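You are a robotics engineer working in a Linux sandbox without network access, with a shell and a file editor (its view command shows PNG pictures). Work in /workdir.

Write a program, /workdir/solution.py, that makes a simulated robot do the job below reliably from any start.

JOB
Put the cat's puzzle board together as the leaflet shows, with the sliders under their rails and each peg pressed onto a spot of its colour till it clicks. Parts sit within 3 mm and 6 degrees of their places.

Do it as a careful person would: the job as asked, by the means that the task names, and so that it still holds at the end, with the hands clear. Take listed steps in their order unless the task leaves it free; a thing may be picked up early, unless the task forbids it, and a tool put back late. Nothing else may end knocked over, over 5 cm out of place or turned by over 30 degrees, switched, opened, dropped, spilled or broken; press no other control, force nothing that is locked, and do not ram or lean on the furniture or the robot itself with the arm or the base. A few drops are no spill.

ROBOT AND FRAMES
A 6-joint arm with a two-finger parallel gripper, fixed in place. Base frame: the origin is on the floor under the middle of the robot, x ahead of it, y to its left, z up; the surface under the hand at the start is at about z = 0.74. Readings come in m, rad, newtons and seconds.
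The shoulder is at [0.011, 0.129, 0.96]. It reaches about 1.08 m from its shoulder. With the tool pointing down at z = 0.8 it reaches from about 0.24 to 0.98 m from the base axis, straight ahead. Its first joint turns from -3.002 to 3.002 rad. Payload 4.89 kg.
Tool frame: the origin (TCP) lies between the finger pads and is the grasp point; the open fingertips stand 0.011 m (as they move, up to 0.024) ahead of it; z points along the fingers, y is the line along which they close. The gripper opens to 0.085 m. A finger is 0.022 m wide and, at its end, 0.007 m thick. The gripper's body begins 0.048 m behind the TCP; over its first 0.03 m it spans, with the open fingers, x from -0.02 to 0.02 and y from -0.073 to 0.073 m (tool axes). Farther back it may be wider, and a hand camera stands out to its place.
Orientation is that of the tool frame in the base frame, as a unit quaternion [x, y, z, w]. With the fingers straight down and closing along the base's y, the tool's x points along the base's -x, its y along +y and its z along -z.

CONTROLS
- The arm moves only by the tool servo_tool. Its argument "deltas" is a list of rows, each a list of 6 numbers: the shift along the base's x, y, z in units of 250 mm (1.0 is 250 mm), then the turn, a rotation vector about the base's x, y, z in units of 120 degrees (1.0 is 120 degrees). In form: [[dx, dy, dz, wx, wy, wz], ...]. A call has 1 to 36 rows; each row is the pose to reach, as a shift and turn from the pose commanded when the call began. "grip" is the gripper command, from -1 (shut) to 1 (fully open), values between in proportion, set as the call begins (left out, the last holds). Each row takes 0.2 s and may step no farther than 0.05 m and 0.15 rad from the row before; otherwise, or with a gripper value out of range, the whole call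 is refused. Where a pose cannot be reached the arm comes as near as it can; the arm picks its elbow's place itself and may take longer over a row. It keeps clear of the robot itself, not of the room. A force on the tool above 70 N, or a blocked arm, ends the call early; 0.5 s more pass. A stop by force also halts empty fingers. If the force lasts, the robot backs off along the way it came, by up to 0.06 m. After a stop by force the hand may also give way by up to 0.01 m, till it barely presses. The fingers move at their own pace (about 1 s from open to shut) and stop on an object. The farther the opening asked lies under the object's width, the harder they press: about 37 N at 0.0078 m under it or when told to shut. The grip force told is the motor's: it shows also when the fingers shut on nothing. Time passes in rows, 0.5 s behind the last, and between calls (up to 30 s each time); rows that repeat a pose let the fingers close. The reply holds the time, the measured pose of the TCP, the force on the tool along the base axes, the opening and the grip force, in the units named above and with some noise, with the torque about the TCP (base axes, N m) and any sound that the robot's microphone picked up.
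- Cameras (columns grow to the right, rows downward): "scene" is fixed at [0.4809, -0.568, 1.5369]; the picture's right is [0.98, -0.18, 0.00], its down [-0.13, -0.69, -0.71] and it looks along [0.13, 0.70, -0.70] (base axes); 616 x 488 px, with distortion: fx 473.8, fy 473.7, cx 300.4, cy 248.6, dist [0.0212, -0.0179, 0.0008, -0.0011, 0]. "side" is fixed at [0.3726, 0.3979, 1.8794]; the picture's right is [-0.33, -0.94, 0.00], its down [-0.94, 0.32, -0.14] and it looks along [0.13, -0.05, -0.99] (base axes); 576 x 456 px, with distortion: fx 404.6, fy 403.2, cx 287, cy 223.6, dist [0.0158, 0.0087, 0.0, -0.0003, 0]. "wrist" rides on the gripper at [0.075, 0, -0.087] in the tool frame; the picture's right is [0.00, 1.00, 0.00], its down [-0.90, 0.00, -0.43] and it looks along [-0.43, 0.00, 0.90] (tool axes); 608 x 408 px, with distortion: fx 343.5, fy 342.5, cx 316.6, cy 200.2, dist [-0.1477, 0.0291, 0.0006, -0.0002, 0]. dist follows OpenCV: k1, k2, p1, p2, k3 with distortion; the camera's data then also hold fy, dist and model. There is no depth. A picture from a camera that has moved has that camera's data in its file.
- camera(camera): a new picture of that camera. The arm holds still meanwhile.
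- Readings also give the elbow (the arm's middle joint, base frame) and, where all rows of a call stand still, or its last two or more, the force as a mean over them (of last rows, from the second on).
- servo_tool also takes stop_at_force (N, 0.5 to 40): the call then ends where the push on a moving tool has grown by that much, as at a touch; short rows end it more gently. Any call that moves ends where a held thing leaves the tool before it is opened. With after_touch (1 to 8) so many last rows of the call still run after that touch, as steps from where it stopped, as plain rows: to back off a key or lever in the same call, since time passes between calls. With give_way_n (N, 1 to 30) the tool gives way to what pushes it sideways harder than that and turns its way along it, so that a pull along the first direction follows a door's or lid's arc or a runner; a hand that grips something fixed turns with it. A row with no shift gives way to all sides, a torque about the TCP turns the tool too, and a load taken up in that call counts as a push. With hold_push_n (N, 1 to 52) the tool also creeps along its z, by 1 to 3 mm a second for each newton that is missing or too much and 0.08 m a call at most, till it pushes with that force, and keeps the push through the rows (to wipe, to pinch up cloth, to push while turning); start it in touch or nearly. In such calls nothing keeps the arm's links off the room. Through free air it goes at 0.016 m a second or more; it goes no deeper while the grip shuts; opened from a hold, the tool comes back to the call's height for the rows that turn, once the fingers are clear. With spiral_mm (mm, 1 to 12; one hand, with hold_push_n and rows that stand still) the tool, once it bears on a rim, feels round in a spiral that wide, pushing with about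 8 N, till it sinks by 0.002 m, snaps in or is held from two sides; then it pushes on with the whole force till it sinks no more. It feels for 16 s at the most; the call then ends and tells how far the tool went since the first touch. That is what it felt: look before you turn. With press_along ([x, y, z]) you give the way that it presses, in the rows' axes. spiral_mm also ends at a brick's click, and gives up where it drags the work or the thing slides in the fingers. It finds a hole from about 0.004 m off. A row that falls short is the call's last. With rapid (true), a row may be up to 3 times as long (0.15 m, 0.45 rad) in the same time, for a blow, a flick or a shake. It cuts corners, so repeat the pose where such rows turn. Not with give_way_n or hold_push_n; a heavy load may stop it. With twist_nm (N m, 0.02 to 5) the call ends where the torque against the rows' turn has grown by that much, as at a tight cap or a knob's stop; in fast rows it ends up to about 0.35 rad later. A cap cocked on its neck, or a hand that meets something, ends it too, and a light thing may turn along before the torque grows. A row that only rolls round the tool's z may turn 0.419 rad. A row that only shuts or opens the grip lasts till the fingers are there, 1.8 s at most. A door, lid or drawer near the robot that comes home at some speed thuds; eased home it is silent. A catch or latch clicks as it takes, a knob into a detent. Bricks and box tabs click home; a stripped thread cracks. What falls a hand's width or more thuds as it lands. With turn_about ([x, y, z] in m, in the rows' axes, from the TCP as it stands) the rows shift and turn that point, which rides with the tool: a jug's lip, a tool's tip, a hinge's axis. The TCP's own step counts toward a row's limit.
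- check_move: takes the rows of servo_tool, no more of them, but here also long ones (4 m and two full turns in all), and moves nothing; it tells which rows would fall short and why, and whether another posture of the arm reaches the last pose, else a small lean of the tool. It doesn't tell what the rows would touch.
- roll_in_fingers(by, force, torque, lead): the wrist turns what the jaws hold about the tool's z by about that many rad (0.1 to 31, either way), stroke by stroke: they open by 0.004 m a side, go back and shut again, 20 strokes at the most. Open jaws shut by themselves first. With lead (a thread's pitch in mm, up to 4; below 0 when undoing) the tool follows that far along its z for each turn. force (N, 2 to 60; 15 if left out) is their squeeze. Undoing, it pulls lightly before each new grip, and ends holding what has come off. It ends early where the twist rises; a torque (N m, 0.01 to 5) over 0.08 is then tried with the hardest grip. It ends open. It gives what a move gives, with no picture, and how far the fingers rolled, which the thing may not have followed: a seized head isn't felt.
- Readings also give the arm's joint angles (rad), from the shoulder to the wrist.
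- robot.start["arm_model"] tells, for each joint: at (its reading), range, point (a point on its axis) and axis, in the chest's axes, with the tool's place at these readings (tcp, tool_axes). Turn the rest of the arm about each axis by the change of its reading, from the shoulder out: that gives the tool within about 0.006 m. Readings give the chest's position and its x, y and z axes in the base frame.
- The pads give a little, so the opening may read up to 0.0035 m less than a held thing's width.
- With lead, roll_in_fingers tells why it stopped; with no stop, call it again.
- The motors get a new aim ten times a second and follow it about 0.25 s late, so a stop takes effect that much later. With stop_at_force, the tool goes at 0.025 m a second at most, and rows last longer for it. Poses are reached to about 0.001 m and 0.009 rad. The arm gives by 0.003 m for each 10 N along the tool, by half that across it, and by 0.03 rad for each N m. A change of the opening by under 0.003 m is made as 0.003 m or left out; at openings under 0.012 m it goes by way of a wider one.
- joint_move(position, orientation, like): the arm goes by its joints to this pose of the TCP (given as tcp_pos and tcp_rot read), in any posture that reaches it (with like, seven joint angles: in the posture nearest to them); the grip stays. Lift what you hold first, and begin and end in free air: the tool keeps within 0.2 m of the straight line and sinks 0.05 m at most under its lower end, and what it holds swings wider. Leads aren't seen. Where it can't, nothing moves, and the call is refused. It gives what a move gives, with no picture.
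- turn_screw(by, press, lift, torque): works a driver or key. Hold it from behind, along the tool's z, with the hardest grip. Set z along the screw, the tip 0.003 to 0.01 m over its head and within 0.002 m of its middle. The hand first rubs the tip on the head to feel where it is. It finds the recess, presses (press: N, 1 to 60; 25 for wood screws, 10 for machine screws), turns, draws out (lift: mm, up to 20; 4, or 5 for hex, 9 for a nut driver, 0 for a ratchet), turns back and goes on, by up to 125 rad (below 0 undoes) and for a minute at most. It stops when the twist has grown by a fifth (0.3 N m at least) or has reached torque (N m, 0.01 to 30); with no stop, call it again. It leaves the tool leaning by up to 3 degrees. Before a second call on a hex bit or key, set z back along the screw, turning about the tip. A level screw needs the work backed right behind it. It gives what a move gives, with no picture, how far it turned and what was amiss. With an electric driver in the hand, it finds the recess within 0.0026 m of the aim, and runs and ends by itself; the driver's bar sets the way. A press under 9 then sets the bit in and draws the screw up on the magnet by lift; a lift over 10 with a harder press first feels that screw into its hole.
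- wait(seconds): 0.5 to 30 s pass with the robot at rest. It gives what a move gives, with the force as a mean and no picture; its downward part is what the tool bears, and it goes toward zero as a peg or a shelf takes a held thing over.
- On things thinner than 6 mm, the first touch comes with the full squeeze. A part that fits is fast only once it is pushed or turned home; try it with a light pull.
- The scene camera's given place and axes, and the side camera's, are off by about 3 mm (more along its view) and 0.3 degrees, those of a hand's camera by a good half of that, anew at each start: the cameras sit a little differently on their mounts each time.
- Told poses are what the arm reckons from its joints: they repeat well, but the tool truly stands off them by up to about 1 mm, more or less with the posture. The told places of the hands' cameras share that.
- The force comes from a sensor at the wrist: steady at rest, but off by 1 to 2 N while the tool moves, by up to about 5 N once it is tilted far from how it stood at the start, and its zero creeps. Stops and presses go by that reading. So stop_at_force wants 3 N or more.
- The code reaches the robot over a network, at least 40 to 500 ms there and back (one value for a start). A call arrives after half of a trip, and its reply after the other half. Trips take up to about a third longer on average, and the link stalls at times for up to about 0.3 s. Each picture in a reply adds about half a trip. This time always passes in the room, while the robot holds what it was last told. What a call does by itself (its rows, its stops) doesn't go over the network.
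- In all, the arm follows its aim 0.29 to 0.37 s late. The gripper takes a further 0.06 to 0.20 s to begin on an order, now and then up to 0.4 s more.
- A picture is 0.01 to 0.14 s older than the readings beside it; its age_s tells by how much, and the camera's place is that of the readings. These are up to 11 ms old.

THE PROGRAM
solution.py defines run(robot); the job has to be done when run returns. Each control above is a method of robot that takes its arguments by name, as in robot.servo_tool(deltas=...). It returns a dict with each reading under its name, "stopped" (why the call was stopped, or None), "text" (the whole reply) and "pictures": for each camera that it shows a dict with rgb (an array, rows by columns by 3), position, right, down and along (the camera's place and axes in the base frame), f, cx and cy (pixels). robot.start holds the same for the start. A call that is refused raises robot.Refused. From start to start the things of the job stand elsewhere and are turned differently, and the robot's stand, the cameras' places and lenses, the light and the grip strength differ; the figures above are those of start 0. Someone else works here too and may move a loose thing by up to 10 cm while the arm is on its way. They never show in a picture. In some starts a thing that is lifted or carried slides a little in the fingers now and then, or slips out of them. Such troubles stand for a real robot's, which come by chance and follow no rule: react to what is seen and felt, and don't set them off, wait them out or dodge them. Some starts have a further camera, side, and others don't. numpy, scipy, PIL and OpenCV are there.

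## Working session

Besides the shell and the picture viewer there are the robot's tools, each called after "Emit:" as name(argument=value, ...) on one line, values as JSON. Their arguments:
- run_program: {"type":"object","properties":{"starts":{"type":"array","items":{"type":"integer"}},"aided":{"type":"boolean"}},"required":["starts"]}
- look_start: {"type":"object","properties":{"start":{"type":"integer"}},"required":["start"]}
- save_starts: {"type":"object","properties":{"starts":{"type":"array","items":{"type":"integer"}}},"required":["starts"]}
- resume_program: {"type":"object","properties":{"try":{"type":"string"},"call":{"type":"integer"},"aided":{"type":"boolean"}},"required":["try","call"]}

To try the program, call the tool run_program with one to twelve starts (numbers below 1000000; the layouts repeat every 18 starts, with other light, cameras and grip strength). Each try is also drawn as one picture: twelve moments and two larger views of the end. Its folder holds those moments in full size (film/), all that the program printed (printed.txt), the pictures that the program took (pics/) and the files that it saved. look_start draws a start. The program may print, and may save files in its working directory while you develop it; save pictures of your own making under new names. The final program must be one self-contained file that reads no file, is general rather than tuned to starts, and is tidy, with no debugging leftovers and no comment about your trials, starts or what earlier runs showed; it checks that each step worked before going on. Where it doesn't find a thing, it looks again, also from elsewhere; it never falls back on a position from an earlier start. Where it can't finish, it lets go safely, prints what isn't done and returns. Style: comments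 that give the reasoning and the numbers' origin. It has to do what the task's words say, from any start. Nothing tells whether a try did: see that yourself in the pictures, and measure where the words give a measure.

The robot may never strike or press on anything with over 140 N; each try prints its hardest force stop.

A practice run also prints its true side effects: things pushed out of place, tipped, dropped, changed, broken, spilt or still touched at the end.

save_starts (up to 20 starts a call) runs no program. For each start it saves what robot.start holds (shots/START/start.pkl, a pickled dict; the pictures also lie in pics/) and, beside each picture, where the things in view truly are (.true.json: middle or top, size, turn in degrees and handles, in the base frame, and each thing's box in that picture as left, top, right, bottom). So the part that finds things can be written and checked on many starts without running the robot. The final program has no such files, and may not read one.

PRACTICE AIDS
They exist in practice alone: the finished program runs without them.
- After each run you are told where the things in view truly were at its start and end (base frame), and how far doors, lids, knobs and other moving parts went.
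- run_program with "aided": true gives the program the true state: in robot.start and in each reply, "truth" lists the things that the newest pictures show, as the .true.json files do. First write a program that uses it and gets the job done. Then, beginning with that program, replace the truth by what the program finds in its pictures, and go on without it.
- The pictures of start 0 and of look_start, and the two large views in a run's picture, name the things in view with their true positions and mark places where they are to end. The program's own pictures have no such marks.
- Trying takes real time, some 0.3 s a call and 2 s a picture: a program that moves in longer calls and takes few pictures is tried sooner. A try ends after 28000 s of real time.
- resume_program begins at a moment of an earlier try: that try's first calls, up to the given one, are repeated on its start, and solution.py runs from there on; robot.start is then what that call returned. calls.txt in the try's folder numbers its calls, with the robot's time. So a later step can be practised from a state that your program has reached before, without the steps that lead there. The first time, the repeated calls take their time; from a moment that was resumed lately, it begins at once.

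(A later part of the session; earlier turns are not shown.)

```bash
cd /workdir/dev; cat src/e_arm.py src/f_plan.py
```

```text
# ---------------------------------------------------------------- the arm

class Linkage:
    """The arm's kinematics, from its model in robot.start. Joints 2 to 4 are parallel, so there is
    a closed form; the posture is the one that the arm starts in, with the elbow up."""

    def __init__(self, start):
        model, real = start["arm_model"], [0, 1, 3, 4, 5, 6]  # the third of the seven readings never moves
        chest = np.array(start["chest position"], float)
        self.at, self.limits = np.array(model["at"])[real], np.array(model["range"])[real]
        self.points, self.axes = np.array(model["point"])[real] + chest, unit(np.array(model["axis"])[real])
        self.home = pose(model["tcp"] + chest, Rotation.from_matrix(np.array(model["tool_axes"]).T).as_matrix())
        links = np.diff(self.points, axis=0)
        self.upper, self.fore = np.linalg.norm(np.cross(links[1:3], self.axes[1]), axis=1)
        self.aside, self.wrist = links[:4].sum(0) @ self.axes[1], -links[4] @ self.axes[4]
        self.hand = (self.home[:3, 3] - self.points[4]) @ self.axes[5]
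        self.zero = 0
        self.zero = self.at - self.solve(self.home)[0]

    def solve(self, T):
        """For tool poses: the joint angles, the reach to spare (below 0: too far), and points along
        the middle of the forearm and the wrist."""
        def dot(a, b):
            return np.sum(a * b, -1)

        x, y, z = (T[..., :3, k] for k in range(3))
        last = T[..., :3, 3] - z * self.hand - self.points[0]
        away = np.maximum(np.hypot(last[..., 0], last[..., 1]), self.aside)
        q1 = np.arctan2(last[..., 1], last[..., 0]) - np.arcsin(self.aside / away)
        out = np.stack([np.cos(q1), np.sin(q1), 0 * q1], -1)
        side = np.cross(EZ, out)
        fifth = unit(np.cross(side, z))
        first = last + fifth * self.wrist
        r, h = dot(first, out), first[..., 2]
        q3 = np.arccos(np.clip((r * r + h * h - self.upper ** 2 - self.fore ** 2) / (2 * self.upper * self.fore), -1, 1))
        q2 = np.arctan2(r, h) - np.arctan2(self.fore * np.sin(q3), self.upper + self.fore * np.cos(q3))
        q4 = q2 + q3 + np.arctan2(-fifth[..., 2], -dot(fifth, out))
        angles = np.stack([q1, q2, q3, q4, np.arccos(dot(z, side)), np.arctan2(-dot(y, fifth), dot(x, fifth))], -1)
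        elbow = self.upper * (out * np.sin(q2)[..., None] + EZ * np.cos(q2)[..., None])
        bend = first - side * self.aside
        # Each of the wrist's housings stands out some 4 cm behind its joint.
        tubes = [(elbow, bend, 14), (bend - side * 0.04, first, 7), (first + fifth * 0.04, last, 6)]
        links = np.concatenate([np.linspace(a, b, n, axis=-2) for a, b, n in tubes], -2)
        return angles + self.zero, self.upper + self.fore - np.hypot(r, h), links + self.points[0]

    def tool(self, angles):
        T = self.home
        for axis, point, change in list(zip(self.axes, self.points, angles - self.at))[::-1]:
            T = turned(T, axis * change, point)
        return T


LINK_RADIUS = 48 * MM  # the wrist's housings, with a few mm to spare


class Arm:
    """Moves the tool to poses in the base frame and keeps the latest readings.

    pose is where the tool is. aim is the pose that the robot was last told, from which rows count;
    friction in the joints leaves the two up to a millimetre apart.
    """

    def __init__(self, robot):
        self.robot, self.linkage = robot, Linkage(robot.start)
        self.clicked = False
        self.take(robot.start, self.linkage.home, True)

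    def take(self, reading, asked, stopped):
        self.opening, self.load = reading["opening"], reading["ft_force"][2]
        self.clicked |= any(sound in str(reading.get("heard")) for sound in ("snap", "click"))
        read = pose(reading["tcp_pos"], Rotation.from_quat(reading["tcp_rot"]).as_matrix())
        # The reading of the tool's turn is noisy, so the turn asked for stands unless they clearly differ.
        self.pose = pose(read[:3, 3], asked[:3, :3]) if np.linalg.norm(turn_between(asked, read)) < 0.02 else read
        arrived = not stopped and np.linalg.norm(read[:3, 3] - asked[:3, 3]) < 2 * MM
        self.aim = blend(asked, self.pose, 0.3) if arrived else self.pose

    def follow(self, poses, step=0.045, pause=0, opening=None, **options):
        """Goes through the poses in rows of `step` and 0.14 rad at most. Returns why it stopped early, or None."""
        rows = [self.aim]
        for T in poses:
            start = rows[-1]
            count = int(max(np.linalg.norm(T[:3, 3] - start[:3, 3]) / step, np.linalg.norm(turn_between(start, T)) / 0.14))
            rows += [blend(start, T, (k + 1) / (count + 1)) for k in range(count + 1)]
        rows += rows[-1:] * pause
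        if opening is not None:
            options["grip"] = float(np.clip(2 * opening / OPEN - 1, -1, 1))
        while len(rows) > 1:
            # A row's turn is a rotation vector from the call's first pose, which holds up to half a turn.
            start, batch = rows[0], rows[1:23]
            deltas = [np.r_[(T[:3, 3] - start[:3, 3]) / 0.25, turn_between(start, T) / (120 * DEG)].tolist() for T in batch]
            try:
                reading = self.robot.servo_tool(deltas=deltas, **options)
            except self.robot.Refused as why:
                raise Trouble(why) from why
            self.take(reading, batch[-1], reading["stopped"])
            if reading["stopped"]:
                return reading["stopped"]
            rows = rows[len(batch):]
        return None

    def move(self, T, **options):
        """Straight to a pose through free air. After a push the robot's aim lies deeper than the tool
        got, so the first tries may fall short."""
        for _ in range(4):
            stopped = self.follow([T], **options)
            if stopped:
                raise Trouble(stopped)
            if np.linalg.norm(self.pose[:3, 3] - T[:3, 3]) < 3 * MM:
                return
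        raise Trouble("the arm doesn't get to its pose")

    def rise(self, height):
        self.move(self.reachable(shifted(self.aim, EZ * height)), step=0.02)

    def feel(self, *poses, force):
        """Slowly through the poses; tells whether something was touched on the way."""
        stopped = self.follow(poses, step=5 * MM, stop_at_force=force)
        if stopped and "force" not in stopped:
            raise Trouble(stopped)
        return bool(stopped)

    def push(self, force, **options):
        """Presses straight down for two seconds, or as long as the options take."""
        return self.follow([self.aim], pause=9, hold_push_n=force, press_along=[0, 0, -1], **options)

    def ease(self, rise=0):
        """Takes a push off, and rises that much further. Under a push the robot's aim lies deeper than
        the tool, by some 0.4 mm a newton."""
        if rise or self.load > 4:
            self.follow([shifted(self.aim, EZ * (rise + 0.4 * MM * max(self.load, 0)))])

    def is_caught(self):
        """Whether what the jaws hold is down in a hole: raised off its seat, it can't go sideways.
        The loose board, at about 1 kg, stands the 4 N that tell."""
        self.ease(2.5 * MM)
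        start = self.aim
        caught = self.feel(shifted(start, start[:3, 1] * 5 * MM), force=4)
        self.follow([start])
        return caught

    def set_jaws(self, opening):
        self.follow([self.aim], opening=opening)

    def reachable(self, T):
        """The pose, drawn in towards the base as far as it has to be."""
        for _ in range(3):
            lack = np.maximum(2 * MM - self.linkage.solve(T)[1], 0)
            T = shifted(T, -unit((T[..., :3, 3] - self.linkage.points[0]) * (1, 1, 0)) * lack[..., None])
        return T

    def lifted(self, T, relief, cloud, gap):
        """Poses raised till the cloud (in the tool frame) and the links pass `gap` above everything."""
        room = np.minimum(relief.headroom(apply(T, cloud), Relief.ROOMY),
                          relief.headroom(self.linkage.solve(T)[2], Relief.WIDE) - LINK_RADIUS + gap)
        return self.reachable(shifted(T, np.maximum(gap - room, 0)[..., None] * EZ))

    def travel(self, goal, relief, cloud, gap=18 * MM, floor=0, **options):
        """Up, across and down to the goal, with the cloud's lowest point at least `floor` over the table.

        The tool goes straight, which keeps it over the table, and turns as the joints would, which
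        keeps them off their limits.
        """
        ends = self.linkage.solve(np.array([self.aim, goal]))[0]
        count = int(max(np.linalg.norm(goal[:3, 3] - self.aim[:3, 3]) / 0.04, np.abs(ends[1] - ends[0]).max() / 0.13)) + 1
        way = np.array([self.linkage.tool(angles) for angles in np.linspace(*ends, 4 * count + 1)])
        way[:, :3, 3] = np.linspace(self.aim[:3, 3], goal[:3, 3], len(way))
        way[0], way[-1] = self.aim, goal
        way = self.reachable(way)
        lift = np.maximum(self.lifted(way, relief, cloud, gap)[:, 2, 3] - way[:, 2, 3],
                          TABLE + floor - apply(way, cloud)[..., 2].min(1))
        # The arm lags and cuts corners, so it rises a row early; and it doesn't dip between two obstacles.
        lift = maximum_filter1d(lift, 13)
        lift = np.minimum(np.maximum.accumulate(lift), np.maximum.accumulate(lift[::-1])[::-1])
        way = self.reachable(shifted(way, lift[:, None] * EZ))[::4]
        if lift[0] > 2 * MM:
            self.move(way[0], step=0.03)
        stopped = self.follow(way[1:], step=0.048, **options)
        if stopped:
            raise Trouble(stopped)
        if np.linalg.norm(self.pose[:3, 3] - goal[:3, 3]) > 2 * MM:
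            self.move(goal, step=0.03, pause=options.get("pause", 0))


# ---------------------------------------------------------------- grips and routes

PLAY = 10 * MM  # the jaws come over a part this much wider than it is
STEEPEST = 51 * DEG  # with the tool leaning further, the hand or the wrist comes down to the table
HOVER = 30 * MM  # the last look before a part goes down is from this high
BACK = 70 * MM  # from this far back along the tool the camera has the grip's spot in the middle of its picture


@lru_cache(None)
def hand_clouds(opening_mm):
    """Points on the fingers, close together, and on the rest of the hand, further apart."""
    pieces, _ = hand_shape(opening_mm)
    return skin(pieces[:4], 4 * MM), skin(pieces[4:], 12 * MM)


def hand_cloud(*openings):
    return np.vstack([cloud for opening in openings for cloud in hand_clouds(int(round(min(opening, OPEN) / MM)))])


@lru_cache(None)
def grips(kind):
    """All ways to hold a part: the tool's poses in the part's frame, the widths and the costs."""
    def width_under_pads(points, grow):
        under = (abs(points[:, 0]) < 11 * MM + grow) & (points[:, 2] < grow) & (points[:, 2] > -38 * MM - grow)
        return 2 * np.abs(points[under, 1]).max(initial=0), points[under]

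    found = []
    for height, closing in kind.holds:
        askew = abs(closing[2]) > 0.01
        down = -kind.rests[1][2] if askew else -EZ
        pitches = range(-50, 60, 10) if askew else range(0, 190 if kind.spins else 360, 10)
        for pitch, depth in product(pitches, (-2 * MM, 2 * MM, 6 * MM, 10 * MM)):  # of the fingertips past the axis
            z = turn(closing * pitch * DEG) @ down
            tips = pose(EZ * height * MM + z * depth, np.c_[np.cross(closing, z), closing, z])
            points = apply(inverse(tips), kind.skin)
            width, under = width_under_pads(points, 0)
            # The same feature has to be between the pads if they land 1.5 mm off.
            change = width_under_pads(points, 1.5 * MM)[0] - width_under_pads(points, -1.5 * MM)[0]
            if change > (0.5 * MM if depth < 0 else np.inf if askew else 3 * MM):
                continue
            width = round(width / MM) * MM
            points[:, 2] += tip_lead(width)
            if not 0 < width < OPEN - 5 * MM or distance_to(hand(width + 3 * MM)[1][2:], points[::5]).min() < MM:
                continue
            touching = under[np.abs(under[:, 1]) > width / 2 - 1.2 * MM][:, [0, 2]]
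            span = np.linalg.norm(np.ptp(touching, axis=0))
            # A long line of contact keeps the part from swinging, and so does a hold near its middle.
            cost = 0.6 * max(0, 1 - span / (20 * MM)) + (0.1 * MM / depth if depth > 0 else 0.6)
            cost += 3 * abs(height * MM - kind.middle[2])
            cost += askew * (1 + abs(closing[2] * closing[1]) * (3 - depth / (5 * MM)))
            tool = shifted(tips, -z * tip_lead(width))
            found += [(tool @ pose(axes=turn(EZ * roll)), width, cost) for roll in (0, np.pi)]
    return tuple(np.array(column) for column in zip(*found))


Move = namedtuple("Move", "cost grip width start end last")  # start and end are the part's poses
REGRIP = 2.0  # the cost of setting a part down on the way, against that of an awkward grip


class Planner:
    """Finds a chain of grips and rests on the table that gets a part to its place."""

    def __init__(self, linkage, world, part, choice=None, without=()):
        """choice: the only grips to consider, as from grips(); without: parts to leave out of account."""
        self.linkage, self.world, self.kind, self.part = linkage, world, part.kind, part
        self.relief = Relief(world, without=[part, *without])
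        self.grips, self.widths, self.own_costs = choice or grips(part.kind)

    def tool_costs(self, tools, widths, slant):
        """How awkward each tool pose is, with the jaws round a thing that wide; infinite if it can't be done.
        `slant` is how far (rad) the line between the jaws may be from level."""
        costs = np.full(len(tools), np.inf)
        level = np.flatnonzero((-tools[:, 2, 2] > np.cos(STEEPEST)) & (abs(tools[:, 2, 1]) < slant))
        angles, spare, links = self.linkage.solve(tools[level])
        limits = self.linkage.limits
        fine = (spare > 3 * MM) & np.all((angles > limits[:, 0] + 0.12) & (angles < limits[:, 1] - 0.12), 1)
        fine &= self.relief.headroom(links, Relief.WIDE) > LINK_RADIUS
        costs[level[fine]] = (0.6 * np.arccos(np.minimum(-tools[level, 2, 2], 1)) ** 2 + 4 * abs(tools[level, 2, 1]) +
                              0.04 * abs(angles[:, 5]) + 0.5 * np.maximum(1 - spare / 0.03, 0) ** 2)[fine]
        for width in np.unique(widths):
            shut, wide = (hand_clouds(int(round(min(w, OPEN) / MM))) for w in (width, width + PLAY))
            fingers = np.vstack([shut[0], wide[0]])
            rows = np.flatnonzero(np.isfinite(costs) & (widths == width))
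            room = self.relief.headroom(apply(tools[rows], fingers), Relief.TIGHT)
            # The fingers feel their way down, so at a pinch they may graze the table.
            costs[rows] += np.select([room < 0, room < 1.2 * MM], [np.inf, 1.5])
            for cloud, gap, penalty in (wide[1], 4 * MM, np.inf), (fingers, 1.2 * MM, 0.4):
                rows = rows[np.isfinite(costs[rows])]
                costs[rows[self.relief.headroom(apply(tools[rows], cloud), Relief.ROOMY) < gap]] += penalty
        return costs

    def options(self, T, usable=True, shifts=(np.zeros(3),), slant=0.06):
        """Per grip the least cost of holding the part at pose T, or at one that looks the same, and that pose.
        The cost is the worst over the shifts that the part goes through there."""
        alike = T @ self.kind.alike
        tools = (alike[:, None] @ self.grips)
        usable = np.broadcast_to(usable, tools.shape[:2])
        costs = np.full(usable.shape, np.inf)
        widths = np.broadcast_to(self.widths, usable.shape)[usable]
        costs[usable] = np.max([self.tool_costs(shifted(tools[usable], by), widths, slant) for by in shifts], 0)
        return costs.min(0), alike[costs.argmin(0)]

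    def free_spots(self, towards):
        """Spots on the table with room all round, well within reach, best first."""
        free = self.world.table & (self.relief.maps[Relief.TIGHT][2::4, 2::4] == 0)
        room = cv2.distanceTransform(free.astype(np.uint8), cv2.DIST_L2, 5) * CELL
        detour = sum(np.linalg.norm(FLOOR - point, axis=2) for point in (self.part.middle, towards))
        score = np.minimum(room, 0.09) - 0.05 * detour - 0.3 * np.maximum(FROM_BASE - 0.78, 0)
        score[(room < self.kind.radius + 15 * MM) | (FROM_BASE > 0.92)] = -np.inf
        for _ in range(4):
            if np.isfinite(score.max()):
                spot = FLOOR.reshape(-1, 3)[score.argmax()]
                yield spot
                score[np.linalg.norm(FLOOR - spot, axis=2) < 0.1] = -np.inf

    def move_to_table(self, here, froms, towards, there=None):
        """The best move to a free spot, or None. `here` and `there` are the grips' costs where the
        part is now and, if it is to go on, at its place."""
        kind = self.kind
        slanted = [turn(EY * 40 * DEG), turn(EX * 40 * DEG)][:kind.squat * (2 - kind.spins)]
        all_axes = [axes for rest in kind.rests for axes in kind.headings(rest, 45)]
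        steady, upright = len(all_axes), len(kind.headings(kind.rests[0], 45))
        all_axes += [axes for rest in slanted for axes in kind.headings(rest, 45)]
        for spot in self.free_spots(towards):
            costs, poses = (np.array(column) for column in zip(*[self.options(kind.lying(axes, spot)) for axes in all_axes]))
            onward = 0.3 * (np.arange(len(costs)) >= upright)  # the cost from each rest to the end
            if there is not None:
                holding = there
                for _ in range(4):
                    onward = REGRIP + (costs + self.own_costs + holding).min(1)
                    onward[steady:] = onward[:upright].min() + 1
                    holding = np.minimum(there, (costs + onward[:, None]).min(0))
            total = here + costs + onward[:, None]
            rest, k = np.unravel_index(total.argmin(), total.shape)
            if np.isfinite(total[rest, k]):
                return Move(total[rest, k], self.grips[k], self.widths[k], froms[k], poses[rest, k], False)
        return None

    def clearing_move(self):
        """A move that gets the part out of the way, or None."""
        here, froms = self.options(self.part.pose, slant=0.5)
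        return self.move_to_table(here + self.own_costs, froms, self.part.middle) if np.isfinite(here).any() else None

    def first_move(self, place):
        """The first move of the cheapest route to a place, or None."""
        goal, way = self.world.board @ place.pose, self.world.board[:3, :3] @ place.way
        shifts = (0 * way, way, way + EZ * HOVER)
        if self.world.in_track(self.part):
            shifts = (0 * way, self.part.pose[:3, 3] - goal[:3, 3])
        # Parts go in from straight above; the tool may lean a little to reach the far side.
        there, tos = self.options(goal, -self.grips[:, 2, 2] > np.cos(21 * DEG), shifts)
        there = there + 3 * (1 + self.grips[:, 2, 2]) ** 0.5
        if self.world.in_track(self.part):
            k = np.argmin(there + self.own_costs)
            start = min(self.part.pose @ self.kind.alike, key=lambda T: np.linalg.norm(turn_between(T, tos[k])))
            return Move(there[k], self.grips[k], self.widths[k], start, tos[k], True) if np.isfinite(there[k]) else None
        here, froms = self.options(self.part.pose, slant=0.5)
        here = here + self.own_costs
        k = np.argmin(here + there)
        moves = [Move(here[k] + there[k], self.grips[k], self.widths[k], froms[k], tos[k], True)]
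        if moves[0].cost > REGRIP and np.isfinite(here).any():
            moves.append(self.move_to_table(here, froms, goal[:3, 3], there))
        return min((move for move in moves if move and np.isfinite(move.cost)), key=lambda move: move.cost, default=None)
```

```bash
cd /workdir/dev; cat src/g_job.py; cat debug.py
```

```text
# ---------------------------------------------------------------- the job

DOWN = np.diag([-1.0, 1, -1])  # fingers straight down, camera on the robot's side
OVERHEAD = TABLE + 0.34  # the tool's height for surveys: above the leaflet and anything else on a table
OVER_PARTS = 0.1  # the empty hand travels this high, so it clears even an upright that someone has moved
CARRY_GAP = 32 * MM  # a part may slide down by a pad's width (22 mm) in the jaws before it falls out
ROUNDS = 25  # moves and second looks allowed for each place; without setbacks it takes one to three


class Job:
    def __init__(self, robot):
        self.robot, self.arm, self.world, self.camera = robot, Arm(robot), World(), Camera()
        self.hold = None  # the held part's pose in the tool frame
        self.empty = 0  # at a smaller opening than this the jaws have lost it
        self.doubt = None  # where something has gone wrong and needs a second look
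        self.looks = 0  # second looks so far

    # ------------------------------------------------------------ looking

    def cloud(self):
        """Points on all that moves with the tool; empty jaws open fully on the way, to clear the camera's view."""
        held = self.world.held
        if held:
            return np.vstack([hand_cloud(self.arm.opening), apply(self.hold, held.kind.skin[::3])])
        return hand_cloud(self.arm.opening, OPEN)

    def picture_from(self, goal, relief):
        """Travels to a pose, or to as near above it as there is room for, and takes a picture."""
        arm, held, cloud = self.arm, self.world.held, self.cloud()
        # A part is carried low, since it may slip out.
        options = {"gap": CARRY_GAP} if held else {"opening": OPEN, "floor": OVER_PARTS}
        arm.travel(arm.lifted(arm.reachable(goal), relief, cloud, 15 * MM), relief, cloud, pause=1, **options)
        return self.picture()

    def picture(self):
        arm = self.arm
        view = View(self.robot.camera(camera="wrist")["pictures"]["wrist"], self.camera, arm.opening)
        arm.pose = pose(arm.pose[:3, 3], view.tool[:3, :3])
        arm.aim = turned(arm.aim, 0.3 * turn_between(arm.aim, arm.pose), arm.aim[:3, 3])
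        if self.world.held:
            self.world.held.pose = view.tool @ self.hold
        return view

    def overview(self, middle):
        """Six pictures from overhead that cover the table round a point."""
        self.arm.rise(max(OVERHEAD - self.arm.pose[2, 3], 0))
        side, nothing = np.sign(self.arm.pose[1, 3] - middle[1]) or 1, Relief(World())
        return [self.picture_from(pose((middle[0] + dx, middle[1] + side * dy, OVERHEAD), DOWN), nothing)
                for dx, dy in ((-0.17, 0.33), (-0.17, 0), (-0.17, -0.33), (0.03, -0.33), (0.03, 0), (0.03, 0.33))]

    def look_round(self, point, distance=0.32, rolls=(-85, 0, 85)):
        """Pictures of a point from several sides: the camera swings round as the tool rolls."""
        relief = Relief(self.world)
        goals = [pose(point - axes @ (LENS + distance * LENS_AXES[:, 2]), axes)
                 for axes in (turn(EZ * roll * DEG) @ DOWN for roll in rolls)]
        last_joint = self.arm.linkage.solve(np.array([self.arm.aim, goals[0], goals[-1]]))[0][:, 5]
        order = 1 if abs(last_joint[1] - last_joint[0]) < abs(last_joint[2] - last_joint[0]) else -1
        return [self.picture_from(goal, relief) for goal in goals[::order]]

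    def survey(self):
        """Finds the board, the table and the parts, and calibrates the hand camera on the board."""
        fixed = [View(picture, Camera()) for name, picture in self.robot.start["pictures"].items() if name != "wrist"]
        guess = find_board(fixed)
        middles = [np.array([0.75, y]) for y in (0, 0.4, -0.4)]  # three sweeps cover all that the arm reaches
        for middle in middles if guess is None else [guess[:3, 3]] + middles:
            self.camera.mount = np.eye(4)
            world = self.world = World()
            views = self.overview(middle)
            world.board = find_board(views)
            if world.board is None:
                continue
            world.map_table(views)
            close = self.look_round(world.board[:3, 3])
            rough = fit_board(world.board, close, [], reaches=(12, 8, 5))[0]
            world.board = calibrate(self.camera, rough, views + close)
            note("survey", "", world.board, fit_board(world.board, close, [])[1], *self.camera.mount[:3, 3] / MM)
            if fit_board(world.board, close, [])[1] > 0.7:
                world.search(views + close)
                return
        raise Trouble("the board is nowhere to be seen")

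    def look_again(self):
        """After a setback: looks at the board, frees the hand, looks round where it happened and, for what
        is still missing, further afield. Each time the camera stands a little differently."""
        arm, world = self.arm, self.world
        self.looks += 1
        swing = np.sin(2.4 * self.looks)  # steps by the golden angle never repeat
        rolls = np.array([-85, 0, 85]) + 25 * swing
        if world.held and arm.opening < self.empty:
            world.parts.remove(world.held)
            world.held = None
        if world.held:
            self.draw_off_board()
        arm.rise(np.clip(TABLE + 0.2 - arm.pose[2, 3], 0, 0.1))
        try:
            world.review_board(self.look_round(world.board[:3, 3], rolls=rolls))
        except Trouble:
            world.review_board(self.overview(world.board[:3, 3]))
        if world.held:
            self.put_aside()
        views = self.look_round(np.r_[self.doubt[:2], TABLE], rolls=rolls)
        if world.on_board(self.doubt):
            world.review_board(views)
        world.update(views)
        if world.missing():
            world.update(self.overview(world.board[:3, 3] + (0.05 * swing, 0.15 * swing, 0)))
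        self.doubt = None

    # ------------------------------------------------------------ taking and setting down

    def pick(self, part, move):
        arm, world = self.arm, self.world
        part.pose = move.start
        tool = part.pose @ move.grip
        world.update([self.picture_from(shifted(tool, -BACK * tool[:3, 2]), Relief(world))])
        if part not in world.parts or np.linalg.norm(part.pose[:3, 3] - move.start[:3, 3]) > 8 * MM:
            raise Trouble(f"the {part.kind.name} is no longer where it was")
        note("pick", part.kind.name, part.pose @ move.grip, tool)
        tool, opening = part.pose @ move.grip, min(move.width + PLAY, OPEN)
        if Relief(world, without=[part]).headroom(apply(tool, hand_cloud(opening)), Relief.TIGHT) < -MM:
            raise Trouble(f"something is in the way of the {part.kind.name}")
        arm.set_jaws(opening)
        relief, cloud = Relief(world), hand_cloud(opening)
        arm.travel(arm.lifted(shifted(tool, EZ * 5 * MM), relief, cloud, 6 * MM), relief, cloud, gap=6 * MM)
        if arm.feel(tool, force=7) and arm.pose[2, 3] > tool[2, 3] + 2.5 * MM:
            raise Trouble(f"the fingers met something on the way to the {part.kind.name}")
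        # The cup's thin wall gets about half of the full squeeze.
        asked = move.width - 4 * MM if part.kind is CUP else 0
        self.empty = max(asked + MM, 0.6 * move.width - 3 * MM)
        arm.set_jaws(asked)
        if not self.empty < arm.opening < move.width + 3 * MM:
            arm.set_jaws(opening)
            raise Trouble(f"the jaws didn't get the {part.kind.name}")
        world.held, self.hold = part, inverse(arm.pose) @ part.pose
        self.hold[1, 3] = inverse(move.grip)[1, 3]  # the jaws draw the part into their middle

    def draw_off_board(self):
        """Over the board, lifts the held part the first bit by feel: were it fast, the board would come with it."""
        arm, world, part = self.arm, self.world, self.world.held
        part.pose = arm.pose @ self.hold
        if not world.on_board(part.middle):
            return
        arm.ease()
        start = arm.aim
        if arm.feel(arm.reachable(shifted(start, EZ * 20 * MM)), force=4):
            arm.move(start)
            self.let_go(next((place for place in world.open_places() if part.kind in PEGS and place.kind is part.kind and
                              np.linalg.norm((world.board @ place.pose - part.pose)[:3, 3]) < 8 * MM), None))
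            raise Trouble(f"the {part.kind.name} is fast to the board")

    def carry(self, T):
        """Brings the held part over pose T and looks at what is below."""
        arm, world, part = self.arm, self.world, self.world.held
        view = self.picture_from(shifted(T @ inverse(self.hold), EZ * HOVER), Relief(world))
        if arm.opening < self.empty:
            raise Trouble(f"the {part.kind.name} has slipped out")
        if world.on_board(T[:3, 3]):
            world.track_board([view])
        world.update([view])

    def let_go(self, place=None):
        """Opens the jaws and rises; the part stays where they held it, or in a place."""
        arm, world, part = self.arm, self.world, self.world.held
        part.pose, part.place = world.board @ place.pose if place else arm.pose @ self.hold, place
        world.held = None
        arm.set_jaws(min(arm.opening + PLAY + 2 * MM, OPEN))
        arm.rise(25 * MM)

    def set_down(self, T):
        arm, part = self.arm, self.world.held
        self.carry(T)
        if Relief(self.world).headroom(apply(T, part.kind.skin), Relief.TIGHT) < -2 * MM:
            raise Trouble("the free spot has been taken")
        # However the part may have shifted in the jaws, it or the fingers touch the table before they open.
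        tool = T @ inverse(self.hold)
        room = apply(tool, hand_cloud(arm.opening))[:, 2].min() - TABLE
        arm.feel(shifted(tool, -EZ * (room + 4 * MM)), force=5)
        note("down", "", arm.pose, tool)
        self.let_go()
        part.pose = T
        if part.kind.squat and T[2, 2] > 0.7:
            part.pose = part.kind.lying(turn(swing_to(T[:3, 2], EZ)) @ T[:3, :3], np.r_[part.middle[:2], TABLE])

    def put_aside(self):
        """Sets the held part down, so that it can be looked at and taken afresh."""
        part = self.world.held
        planner = Planner(self.arm.linkage, self.world, part, (inverse(self.hold)[None], np.array([self.arm.opening]), 0))
        move = planner.move_to_table(0, [part.pose], part.middle)
        if move is None:
            raise Trouble(f"there is no room to set the {part.kind.name} down")
        self.set_down(move.end)

    # ------------------------------------------------------------ putting in

    def tool_for(self, seat, offset):
        """The tool's pose that has the held part this far from its seat, both given in the board's frame."""
        return self.world.board @ shifted(seat, offset) @ inverse(self.hold)

    def slide_in(self, place, seat):
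        arm, world, part = self.arm, self.world, self.world.held
        if not world.in_track(part):
            self.carry(world.board @ shifted(seat, place.way))
            if not arm.feel(self.tool_for(seat, place.way - EZ * 5 * MM), force=4):
                raise Trouble("the slider doesn't come down on the board")
        # It bears on the board now, which tells how it really sits in the jaws.
        offset = apply(inverse(world.board), (arm.pose @ self.hold)[:3, 3]) - seat[:3, 3]
        note("touch", offset / MM)
        self.hold = inverse(arm.pose) @ shifted(arm.pose @ self.hold, -EZ * offset[2])
        # It goes in half way up the 1.5 mm of play that it has under the rails.
        float_ = EZ * 0.7 * MM
        arm.follow([self.tool_for(seat, offset * EX + float_)])
        goal = self.tool_for(seat, float_)
        arm.feel(goal, force=6)
        note("slid", "", arm.pose, goal)
        self.let_go(place if np.linalg.norm(arm.pose[:3, 3] - goal[:3, 3]) < 2.5 * MM else None)

    def lower(self, place, seat):
        """Lowers the held part onto its place till it bears on something. Returns the tool's pose for its seat."""
        self.carry(self.world.board @ shifted(seat, place.way))
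        home = self.tool_for(seat, 0 * EZ)
        self.arm.move(self.tool_for(seat, place.way + EZ * HOVER))
        self.arm.clicked = False
        if not self.arm.feel(shifted(home, -EZ * 10 * MM), force=6):
            raise Trouble(f"the {place.kind.name} meets nothing at its place")
        note("touch", "", self.arm.pose, home)
        return home

    def spiral(self, force):
        """Feels round for the way in; tells whether the part was felt to sink or heard to click."""
        outcome = self.arm.push(force, spiral_mm=3) or ""
        if self.arm.opening < self.empty:
            raise Trouble(f"the {self.world.held.kind.name} has slipped out")
        return "sank" in outcome or self.arm.clicked

    def sink_in(self, place, seat):
        arm = self.arm
        home = self.lower(place, seat)[2, 3]
        first, depth = arm.pose[2, 3], place.way[2]
        if first > home + 2.5 * MM:
            # It stands on the rim, or it has slid down in the jaws and is in already.
            self.spiral(10)
            note("pushed", round((arm.pose[2, 3] - home) / MM, 1))
            last = arm.pose[2, 3]
            if not (last < home + max(depth - 8 * MM, 3 * MM) or first - last > 0.6 * depth or arm.is_caught()):
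                raise Trouble(f"the {place.kind.name} doesn't find its way in")
        self.let_go(place)

    def snap_on(self, place, seat):
        arm, peg = self.arm, self.world.held
        home = self.lower(place, seat)
        if not (arm.clicked or self.spiral(15) or arm.pose[2, 3] < home[2, 3] + 0.6 * place.way[2]):
            raise Trouble(f"the {peg.kind.name} doesn't find its stud")
        note("pushed", "", arm.pose, home)
        if not arm.clicked:
            # Aiming 12 mm too deep makes some 30 N; beyond that the peg only slides in the jaws.
            arm.feel(shifted(arm.aim, EZ * (home[2, 3] - arm.aim[2, 3] - 12 * MM)), force=40)
            note("pressed", arm.clicked, arm.pose, home)
        if arm.clicked:
            self.let_go(place)
        else:
            self.let_go()
            peg.pose = self.world.board @ place.pose
            self.press(peg, place)

    def press(self, peg, place):
        """Presses on a peg's head with the shut fingers, which can't slide down it as the open ones do."""
        arm = self.arm
        axes = arm.aim[:3, :3]
        tool = pose(apply(peg.pose, EZ * peg.kind.height) - axes[:, 2] * tip_lead(0), axes)
        arm.move(shifted(tool, EZ * 25 * MM))
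        arm.set_jaws(0)
        arm.feel(shifted(tool, -EZ * 5 * MM), force=6)
        note("head", "", arm.pose, tool)
        if arm.pose[2, 3] > tool[2, 3] - 2 * MM:  # any lower, and there is no peg under them
            arm.push(52)  # the most that the robot holds; a push fit may take 45 N
        note("head pressed", arm.clicked, arm.pose, tool)
        peg.place = place if arm.clicked else None
        arm.rise(25 * MM)

    # ------------------------------------------------------------ the steps in their order

    def choose(self, place):
        """The part to take next and its move. If others box it in, one of those has to go first."""
        world, linkage = self.world, self.arm.linkage
        loose = [part for part in world.parts if not part.place]
        wanted = sorted((part for part in loose if part.kind is place.kind),
                        key=lambda part: np.linalg.norm(part.middle - self.arm.pose[:3, 3]) - world.on_board(part.middle))
        for part in wanted:
            move = Planner(linkage, world, part).first_move(place)
            if move:
                return part, move
        for part in wanted:
            ends = np.array([part.middle, (world.board @ place.pose)[:3, 3]])
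            gaps = {other: np.linalg.norm(other.middle - ends, axis=1).min()
                    for other in loose if other is not part and not world.in_track(other)}
            others = sorted((other for other in gaps if gaps[other] < 0.15), key=gaps.get)
            # The nearest few whose absence opens a route; the last of them is certainly in the way.
            count = next((n for n in range(1, len(others) + 1)
                          if Planner(linkage, world, part, without=others[:n]).first_move(place)), 0)
            for other in others[:count][::-1]:
                move = Planner(linkage, world, other).clearing_move()
                if move:
                    return other, move
        raise Trouble(f"no {place.kind.name} can be " + ("got at" if wanted else "found"))

    def advance(self, place):
        """Makes one move towards filling a place."""
        world = self.world
        part, move = self.choose(place)
        note("move", part.kind.name, move)
        seat = inverse(world.board) @ move.end
        self.pick(part, move)
        if not world.in_track(part):
            self.draw_off_board()
        if not move.last:
            self.set_down(move.end)
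            return
        (self.slide_in if part.kind in SLIDERS else self.snap_on if part.kind in PEGS else self.sink_in)(place, seat)
        views = self.look_round(part.middle, 0.19, (-50, 50))
        world.track_board(views)
        if part.place:
            world.check_seat(part, views)
        if not part.place:
            raise Trouble(f"the {part.kind.name} doesn't sit in its place")

    def work(self):
        self.survey()
        world, rounds = self.world, Counter()
        if world.missing():
            self.doubt = world.board[:3, 3]
        while True:
            place = next(iter(world.open_places()), None)
            rounds[place] += 1
            if rounds[place] > ROUNDS:
                raise Trouble("too many setbacks")
            try:
                if self.doubt is not None:
                    self.look_again()
                elif place:
                    self.advance(place)
                else:
                    world.review_board(self.look_round(world.board[:3, 3], 0.3))
                    if not world.open_places():
                        return
                    self.doubt = world.board[:3, 3]
            except Trouble as why:
                print("Setback:", why)
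                self.doubt = self.arm.pose[:3, 3]

    def leave(self):
        """Ends with the jaws empty and the hand well above everything."""
        arm = self.arm
        if self.world.held:
            try:
                self.put_aside()
            except Trouble:
                arm.feel(shifted(arm.aim, EZ * (TABLE - arm.aim[2, 3])), force=5)
                arm.set_jaws(min(arm.opening + PLAY, OPEN))
        arm.rise(max(OVERHEAD - arm.pose[2, 3], 0))


def run(robot):
    job = Job(robot)
    for stage in job.work, job.leave:
        try:
            stage()
        except Trouble as why:
            print("Stopped:", why)
    left = [place.kind.name for place in job.world.open_places()]
    print("Not put in: " + ", ".join(left) if left else "The puzzle is put together.")


# ======== development only ========
import pickle as _pk
np.set_printoptions(precision=1, suppress=True, linewidth=200)
_LOG = []
_print = print


def print(*a, **k):
    if str(a[0]).startswith(("Stopped", "Not put", "The puzzle")):
        _print(*a, **k)
    with open("trace.txt", "a") as f:
        _print(*a, **k, file=f)


_STATE = {"t": 0, "n": 0, "job": None, "truth": {}}
_tilt = lambda T, s=-1: round(float(np.degrees(np.arccos(np.clip(s * T[2, 2], -1, 1)))))


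def note(tag, what="", A=None, B=None, *more):
    r = lambda ms: [round(float(m), 2) for m in ms]
    if isinstance(A, Move):
        print(f"\n== {what} t={_STATE['t']} call {_STATE['n']} cost {A.cost:.1f} w {A.width*1000:.0f} tilt {_tilt(A.start@A.grip)}>{_tilt(A.end@A.grip)} last {A.last} at {np.round(A.start[:3,3]*1000)}")
    elif A is not None and np.ndim(B) == 2:
        print(f"  # {tag} {what} d={(A[:3,3]-B[:3,3])*1000} r={np.degrees(turn_between(B,A))}", *r(more))
    elif A is not None:
        print(f"  # {tag} {what} at {A[:3,3]*1000} tilt {_tilt(A,1)}", *r((B,) + more))
    else:
        print("  #", tag, what)


def _same(kind, t):
    return all(x in t["name"] for x in kind.name.split()) and not (kind is CUP and "cover" in t["name"])


class _Spy:
    def __init__(s, r):
        s.r, s.start, s.Refused = r, r.start, r.Refused

    def __getattr__(s, name):
        f = getattr(s.r, name)

        def call(**k):
            try:
                r = f(**k)
            except s.r.Refused as e:
                print("  REFUSED", e)
                raise
            _STATE["n"] += 1
            j = _STATE["job"]
            if name == "camera":
                w = j.world
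                _LOG.append(dict(n=_STATE["n"], cam=k["camera"], opening=j.arm.opening, truth=r.get("truth"), board=w.board, mount=j.camera.mount,
                                 leaflet=w.leaflet, parts=[(KINDS.index(p.kind), p.pose, PLACES.index(p.place) if p.place else None) for p in w.parts],
                                 held=(KINDS.index(w.held.kind), j.hold) if w.held else None, held_i=w.parts.index(w.held) if w.held else None))
                _pk.dump(_LOG, open("log.pkl", "wb"))
                _pk.dump((np.packbits(w.table), np.packbits(w.tall)), open("maps.pkl", "wb"))
                print(f"  {_STATE['n']} picture")
                if w.held and r.get("truth"):
                    T = j.arm.pose @ j.hold
                    c = apply(T, w.held.kind.middle)
                    ts = [t for t in r["truth"] if _same(w.held.kind, t)]
                    if ts:
                        t = min(ts, key=lambda t: np.linalg.norm(c - t["centre"]))
                        print(f"  # TRUE held {w.held.kind.name} d={(t['centre']-c)*1000} in tool {(t['centre']-c)@j.arm.pose[:3,:3]*1000} tilt {t['tilt']} for {_tilt(T,1)}")
            else:
                _STATE["t"] = r["time"]
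                known = ("time", "tcp_", "ft_force", "wrist_torque", "opening", "finger_force", "joint", "elbow", "chest", "truth")
                extra = " | ".join(l for l in r["text"].splitlines() if not l.startswith(known))[:330]
                if "heard" in extra and "keys" not in _STATE:
                    _STATE["keys"] = 1
                    print("  KEYS", list(r), r.get("heard"))
                o = {a: (round(b, 2) if isinstance(b, float) else b) for a, b in k.items() if a not in ("deltas", "press_along")}
                print(f"  {_STATE['n']} t={r['time']} rows {len(k.get('deltas', []))} {o or ''} p={np.array(r['tcp_pos'])*1000} F={r['ft_force']} o={r['opening']*1000:.1f}/{r['finger_force']} {extra}")
            return r
        return call


_init = Job.__init__


def _spy_init(self, robot):
    _STATE["job"] = self
    _init(self, _Spy(robot))


Job.__init__ = _spy_init
```

```bash
cd /workdir/dev; cat lib.py ed.py rep.py tr.py
```

```text
import glob,pickle,time,sys
_src=''.join(open(f).read() for f in sorted(glob.glob('/workdir/dev/src/*.py')))+'\nVERBOSE=[0]\n'+open('/workdir/dev/debug.py').read().split('def _same')[0].replace('r = lambda ms','if not VERBOSE[0]: return\n    r = lambda ms')
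open('/workdir/dev/_all.py','w').write(_src.replace('def print(','def _unused('))
sys.path.insert(0,'/workdir/dev')
from _all import *
np.set_printoptions(precision=3,suppress=True,linewidth=200)
PAL=np.array([(0,0,0),(90,130,110),(230,210,170),(120,60,40),(255,255,255),(130,130,140),(25,25,25),(200,90,60),(255,0,0),(255,255,0),(0,60,255),(0,255,255),(255,140,0),(0,220,0),(170,0,255)],np.uint8)
def loadp(run): return pickle.load(open(f'/workdir/runs/{run}/pics.pkl','rb'))
def mkviews(P):
    cams={k:Camera() for k in('scene','side','wrist')}
    return cams,[View(c,cams[c['cam']],c['opening'] if c['cam']=='wrist' else None) for c in P]
def grid(ims,n,name='/workdir/dev/v/p.png',s=1):
    h=max(i.shape[0] for i in ims);w=max(i.shape[1] for i in ims)
    ims=[np.pad(i.astype(np.uint8),((0,h-i.shape[0]),(0,w-i.shape[1]),(0,0))) for i in ims]
    while len(ims)%n: ims.append(ims[0]*0)
    im=np.vstack([np.hstack(ims[k:k+n]) for k in range(0,len(ims),n)])
    cv2.imwrite(name,cv2.resize(im,None,fx=s,fy=s,interpolation=cv2.INTER_AREA if s<1 else cv2.INTER_CUBIC)[:,:,::-1])
def draw(im,v,pieces,col=(255,0,255)):
    m=v.paint(pieces).astype(np.uint8);im[(cv2.dilate(m,np.ones((3,3),np.uint8))-m)>0]=col
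import json,os
from PIL import Image
class Run:
    def __init__(s,name):
        s.dir=f'/workdir/runs/{name}';s.log={e['n']:e for e in pickle.load(open(s.dir+'/log.pkl','rb'))};s.cam=Camera()
        fs=sorted((f for f in glob.glob(s.dir+'/pics/*.json') if not f.split('/')[-1].startswith('000_') and 'true' not in f),key=lambda f:int(f.split('/')[-1].split('_')[0]))
        assert len(fs)==len(s.log),(len(fs),len(s.log))
        s.files=dict(zip(sorted(s.log),[f[:-5] for f in fs]))
        for n in sorted(s.log)[:3]: s.view(n)
    def pic(s,n):
        f=s.files[n];c=json.load(open(f+'.json'));c['rgb']=np.array(Image.open(f+'.png').convert('RGB'));return c
    def view(s,n):
        e=s.log[n];s.cam.mount=e['mount'];c=s.pic(n);v=View(c,s.cam,e['opening']);v.raw=c['rgb'];return v
    def world(s,n):
        e=s.log[n];w=World();w.board,w.leaflet=e['board'],e['leaflet']
        for i,T,pl in e['parts']:
            p=Part(KINDS[i],T);p.place=None if pl is None else PLACES[pl];w.parts.append(p)
        if os.path.exists(s.dir+'/maps.pkl'): w.table,w.tall=[np.unpackbits(m)[:w.table.size].reshape(w.table.shape)>0 for m in pickle.load(open(s.dir+'/maps.pkl','rb'))]
        if e.get('held_i') is not None: w.held=w.parts[e['held_i']]
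        return w
def show_edges(v,kind,T,reach=5,s=2,box=None,solids=()):
    im=cv2.resize(v.raw,None,fx=s,fy=s,interpolation=cv2.INTER_CUBIC)
    pts,nr,out=part_edges(v,kind,solids,T,reach);px=v.project(pts)
    for p,n,o in zip(px,nr,out):
        cv2.circle(im,tuple(np.int32((p+.5)*s)),1,(255,0,255) if np.isfinite(o) else (255,0,0),-1)
        if np.isfinite(o) and abs(o)>1.3: cv2.circle(im,tuple(np.int32((p+n*o+.5)*s)),1,(255,255,255),-1)
    return im if box is None else im[box[1]*s:box[3]*s,box[0]*s:box[2]*s]
def sub(p,a,b,n=1):
    p='/workdir/dev/src/'+p
    s=open(p).read();assert s.count(a)>=1,(p,a[:60]);assert n!=1 or s.count(a)==1,(p,a[:60],s.count(a));open(p,'w').write(s.replace(a,b))
def between(p,a,b,new):
    p='/workdir/dev/src/'+p
    s=open(p).read();i=s.index(a);j=s.index(b,i);open(p,'w').write(s[:i]+new+s[j:])
import os,sys,glob,re
for d in sorted(glob.glob(f'/workdir/runs/{sys.argv[1]}_start*'),key=lambda d:int(d.split('start')[1])):
    L=[l for f in ('/trace.txt','/printed.txt') if os.path.exists(d+f) for l in open(d+f).read().splitlines()]
    ts=[l for l in L if ' t=' in l]
    print('##',d.split('/')[-1],'moves',sum(l.startswith('==') for l in L),re.search(r't=\S+',ts[-1])[0] if ts else '', 'snaps',sum('heard: snap' in l for l in L),'heads',sum('# head pressed' in l for l in L))
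    cur='';n='';last=None
    for l in L:
        if l.startswith('=='): cur=l.split(' t=')[0][3:]
        m=re.match(r'  (\d+) ',l)
        if m: n=m[1]
        if l.startswith(('Setback','Stopped','Not put','The puzzle','Trace','  REFUSED')) or 'Error' in l: 
            if (cur,l)!=last: print('   ',n,cur,'|',l[:150].replace('Setback: ',''))
            last=(cur,l)
import sys,re,os,glob
d=glob.glob(f'/workdir/runs/{sys.argv[1]}')[0];a,b=int(sys.argv[2]),int(sys.argv[3]);n=0
f=d+'/trace.txt' if os.path.exists(d+'/trace.txt') else d+'/printed.txt'
for l in open(f).read().splitlines():
    m=re.match(r'  (\d+) ',l)
    if m: n=int(m[1])
    if a<=n<=b and l.strip() and '# presence' not in l and not re.match(r'  # new .* 0\.[0-5]\d? \S+ \S+$',l):
        l=re.sub(r'mean force: \[.*?\]','',l);l=re.sub(r'; the commanded pose.*','',l);l=l.replace('the force on the tool changed by as much as was asked','FORCE').replace('it sank and bears again, or is held from two sides','SANK').replace('stopped in row','row').replace('the tool went since the first touch','went').replace("'stop_at_force'",'saf').replace("'",'')
        l=re.sub(r'\s+',' ',l)
        if len(sys.argv)>4 and (not re.search(sys.argv[4],l)): continue
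        print(l[:220] if m or len(sys.argv)<=4 else f'({n}) '+l[:200])
```

```bash
cd /workdir/dev; grep -n "drum" ../runs/009_start10/trace.txt | head -60; ls ../runs/009_start10
```

```text
35:  # new green drum at [987.4 317.4 740. ] tilt 0 0.87 0.98 1.0
36:  # new purple drum at [725.7 226.7 740. ] tilt 0 0.77 0.95 1.0
883:== purple drum t=1032.0 call 547 cost 2.1 w 44 tilt 0>0 last True at [725. 227. 740.]
890:  # pick purple drum d=[ 0.5 -0.9  0. ] r=[0.  0.  0.6]
901:  # TRUE held purple drum d=[-1.1  0.6  0.5] in tool [ 0.6 -1.1 -0.5] tilt 11 for 0
917:  # presence purple drum [60. 73.]
918:  # judge purple drum d=[ 5.6  8.9 -1.7] r=[26.9 -0.   0. ] 0.23 -3.79
920:== green drum t=1094.1 call 571 cost 1.0 w 44 tilt 20>20 last True at [987. 317. 740.]
927:  # pick green drum d=[-0.2 -0.1  0. ] r=[ 0.   0.  -0.3]
936:  # TRUE held green drum d=[-0.1  0.5 -0.4] in tool [ 0.6 -0.1  0.1] tilt 0 for 0
955:  # presence green drum [98. 98.]
956:  # judge green drum d=[-0.8 -1.1  0.4] r=[-4.9  0.   0. ] 0.84 0.32
1096:  # presence green drum [95. 96. 98.]
1097:  # judge green drum d=[-0.   1.4 -0.7] r=[-1.9  0.   0. ] 0.76 -0.74
1098:  # presence purple drum [75. 53. 57.]
1099:  # judge purple drum d=[ 5.4 12.9 -1.1] r=[32.6 -0.  -0. ] 0.17 -4.06
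calls.txt
film
film.png
log.pkl
maps.pkl
pics
printed.txt
solution.py
trace.txt
```

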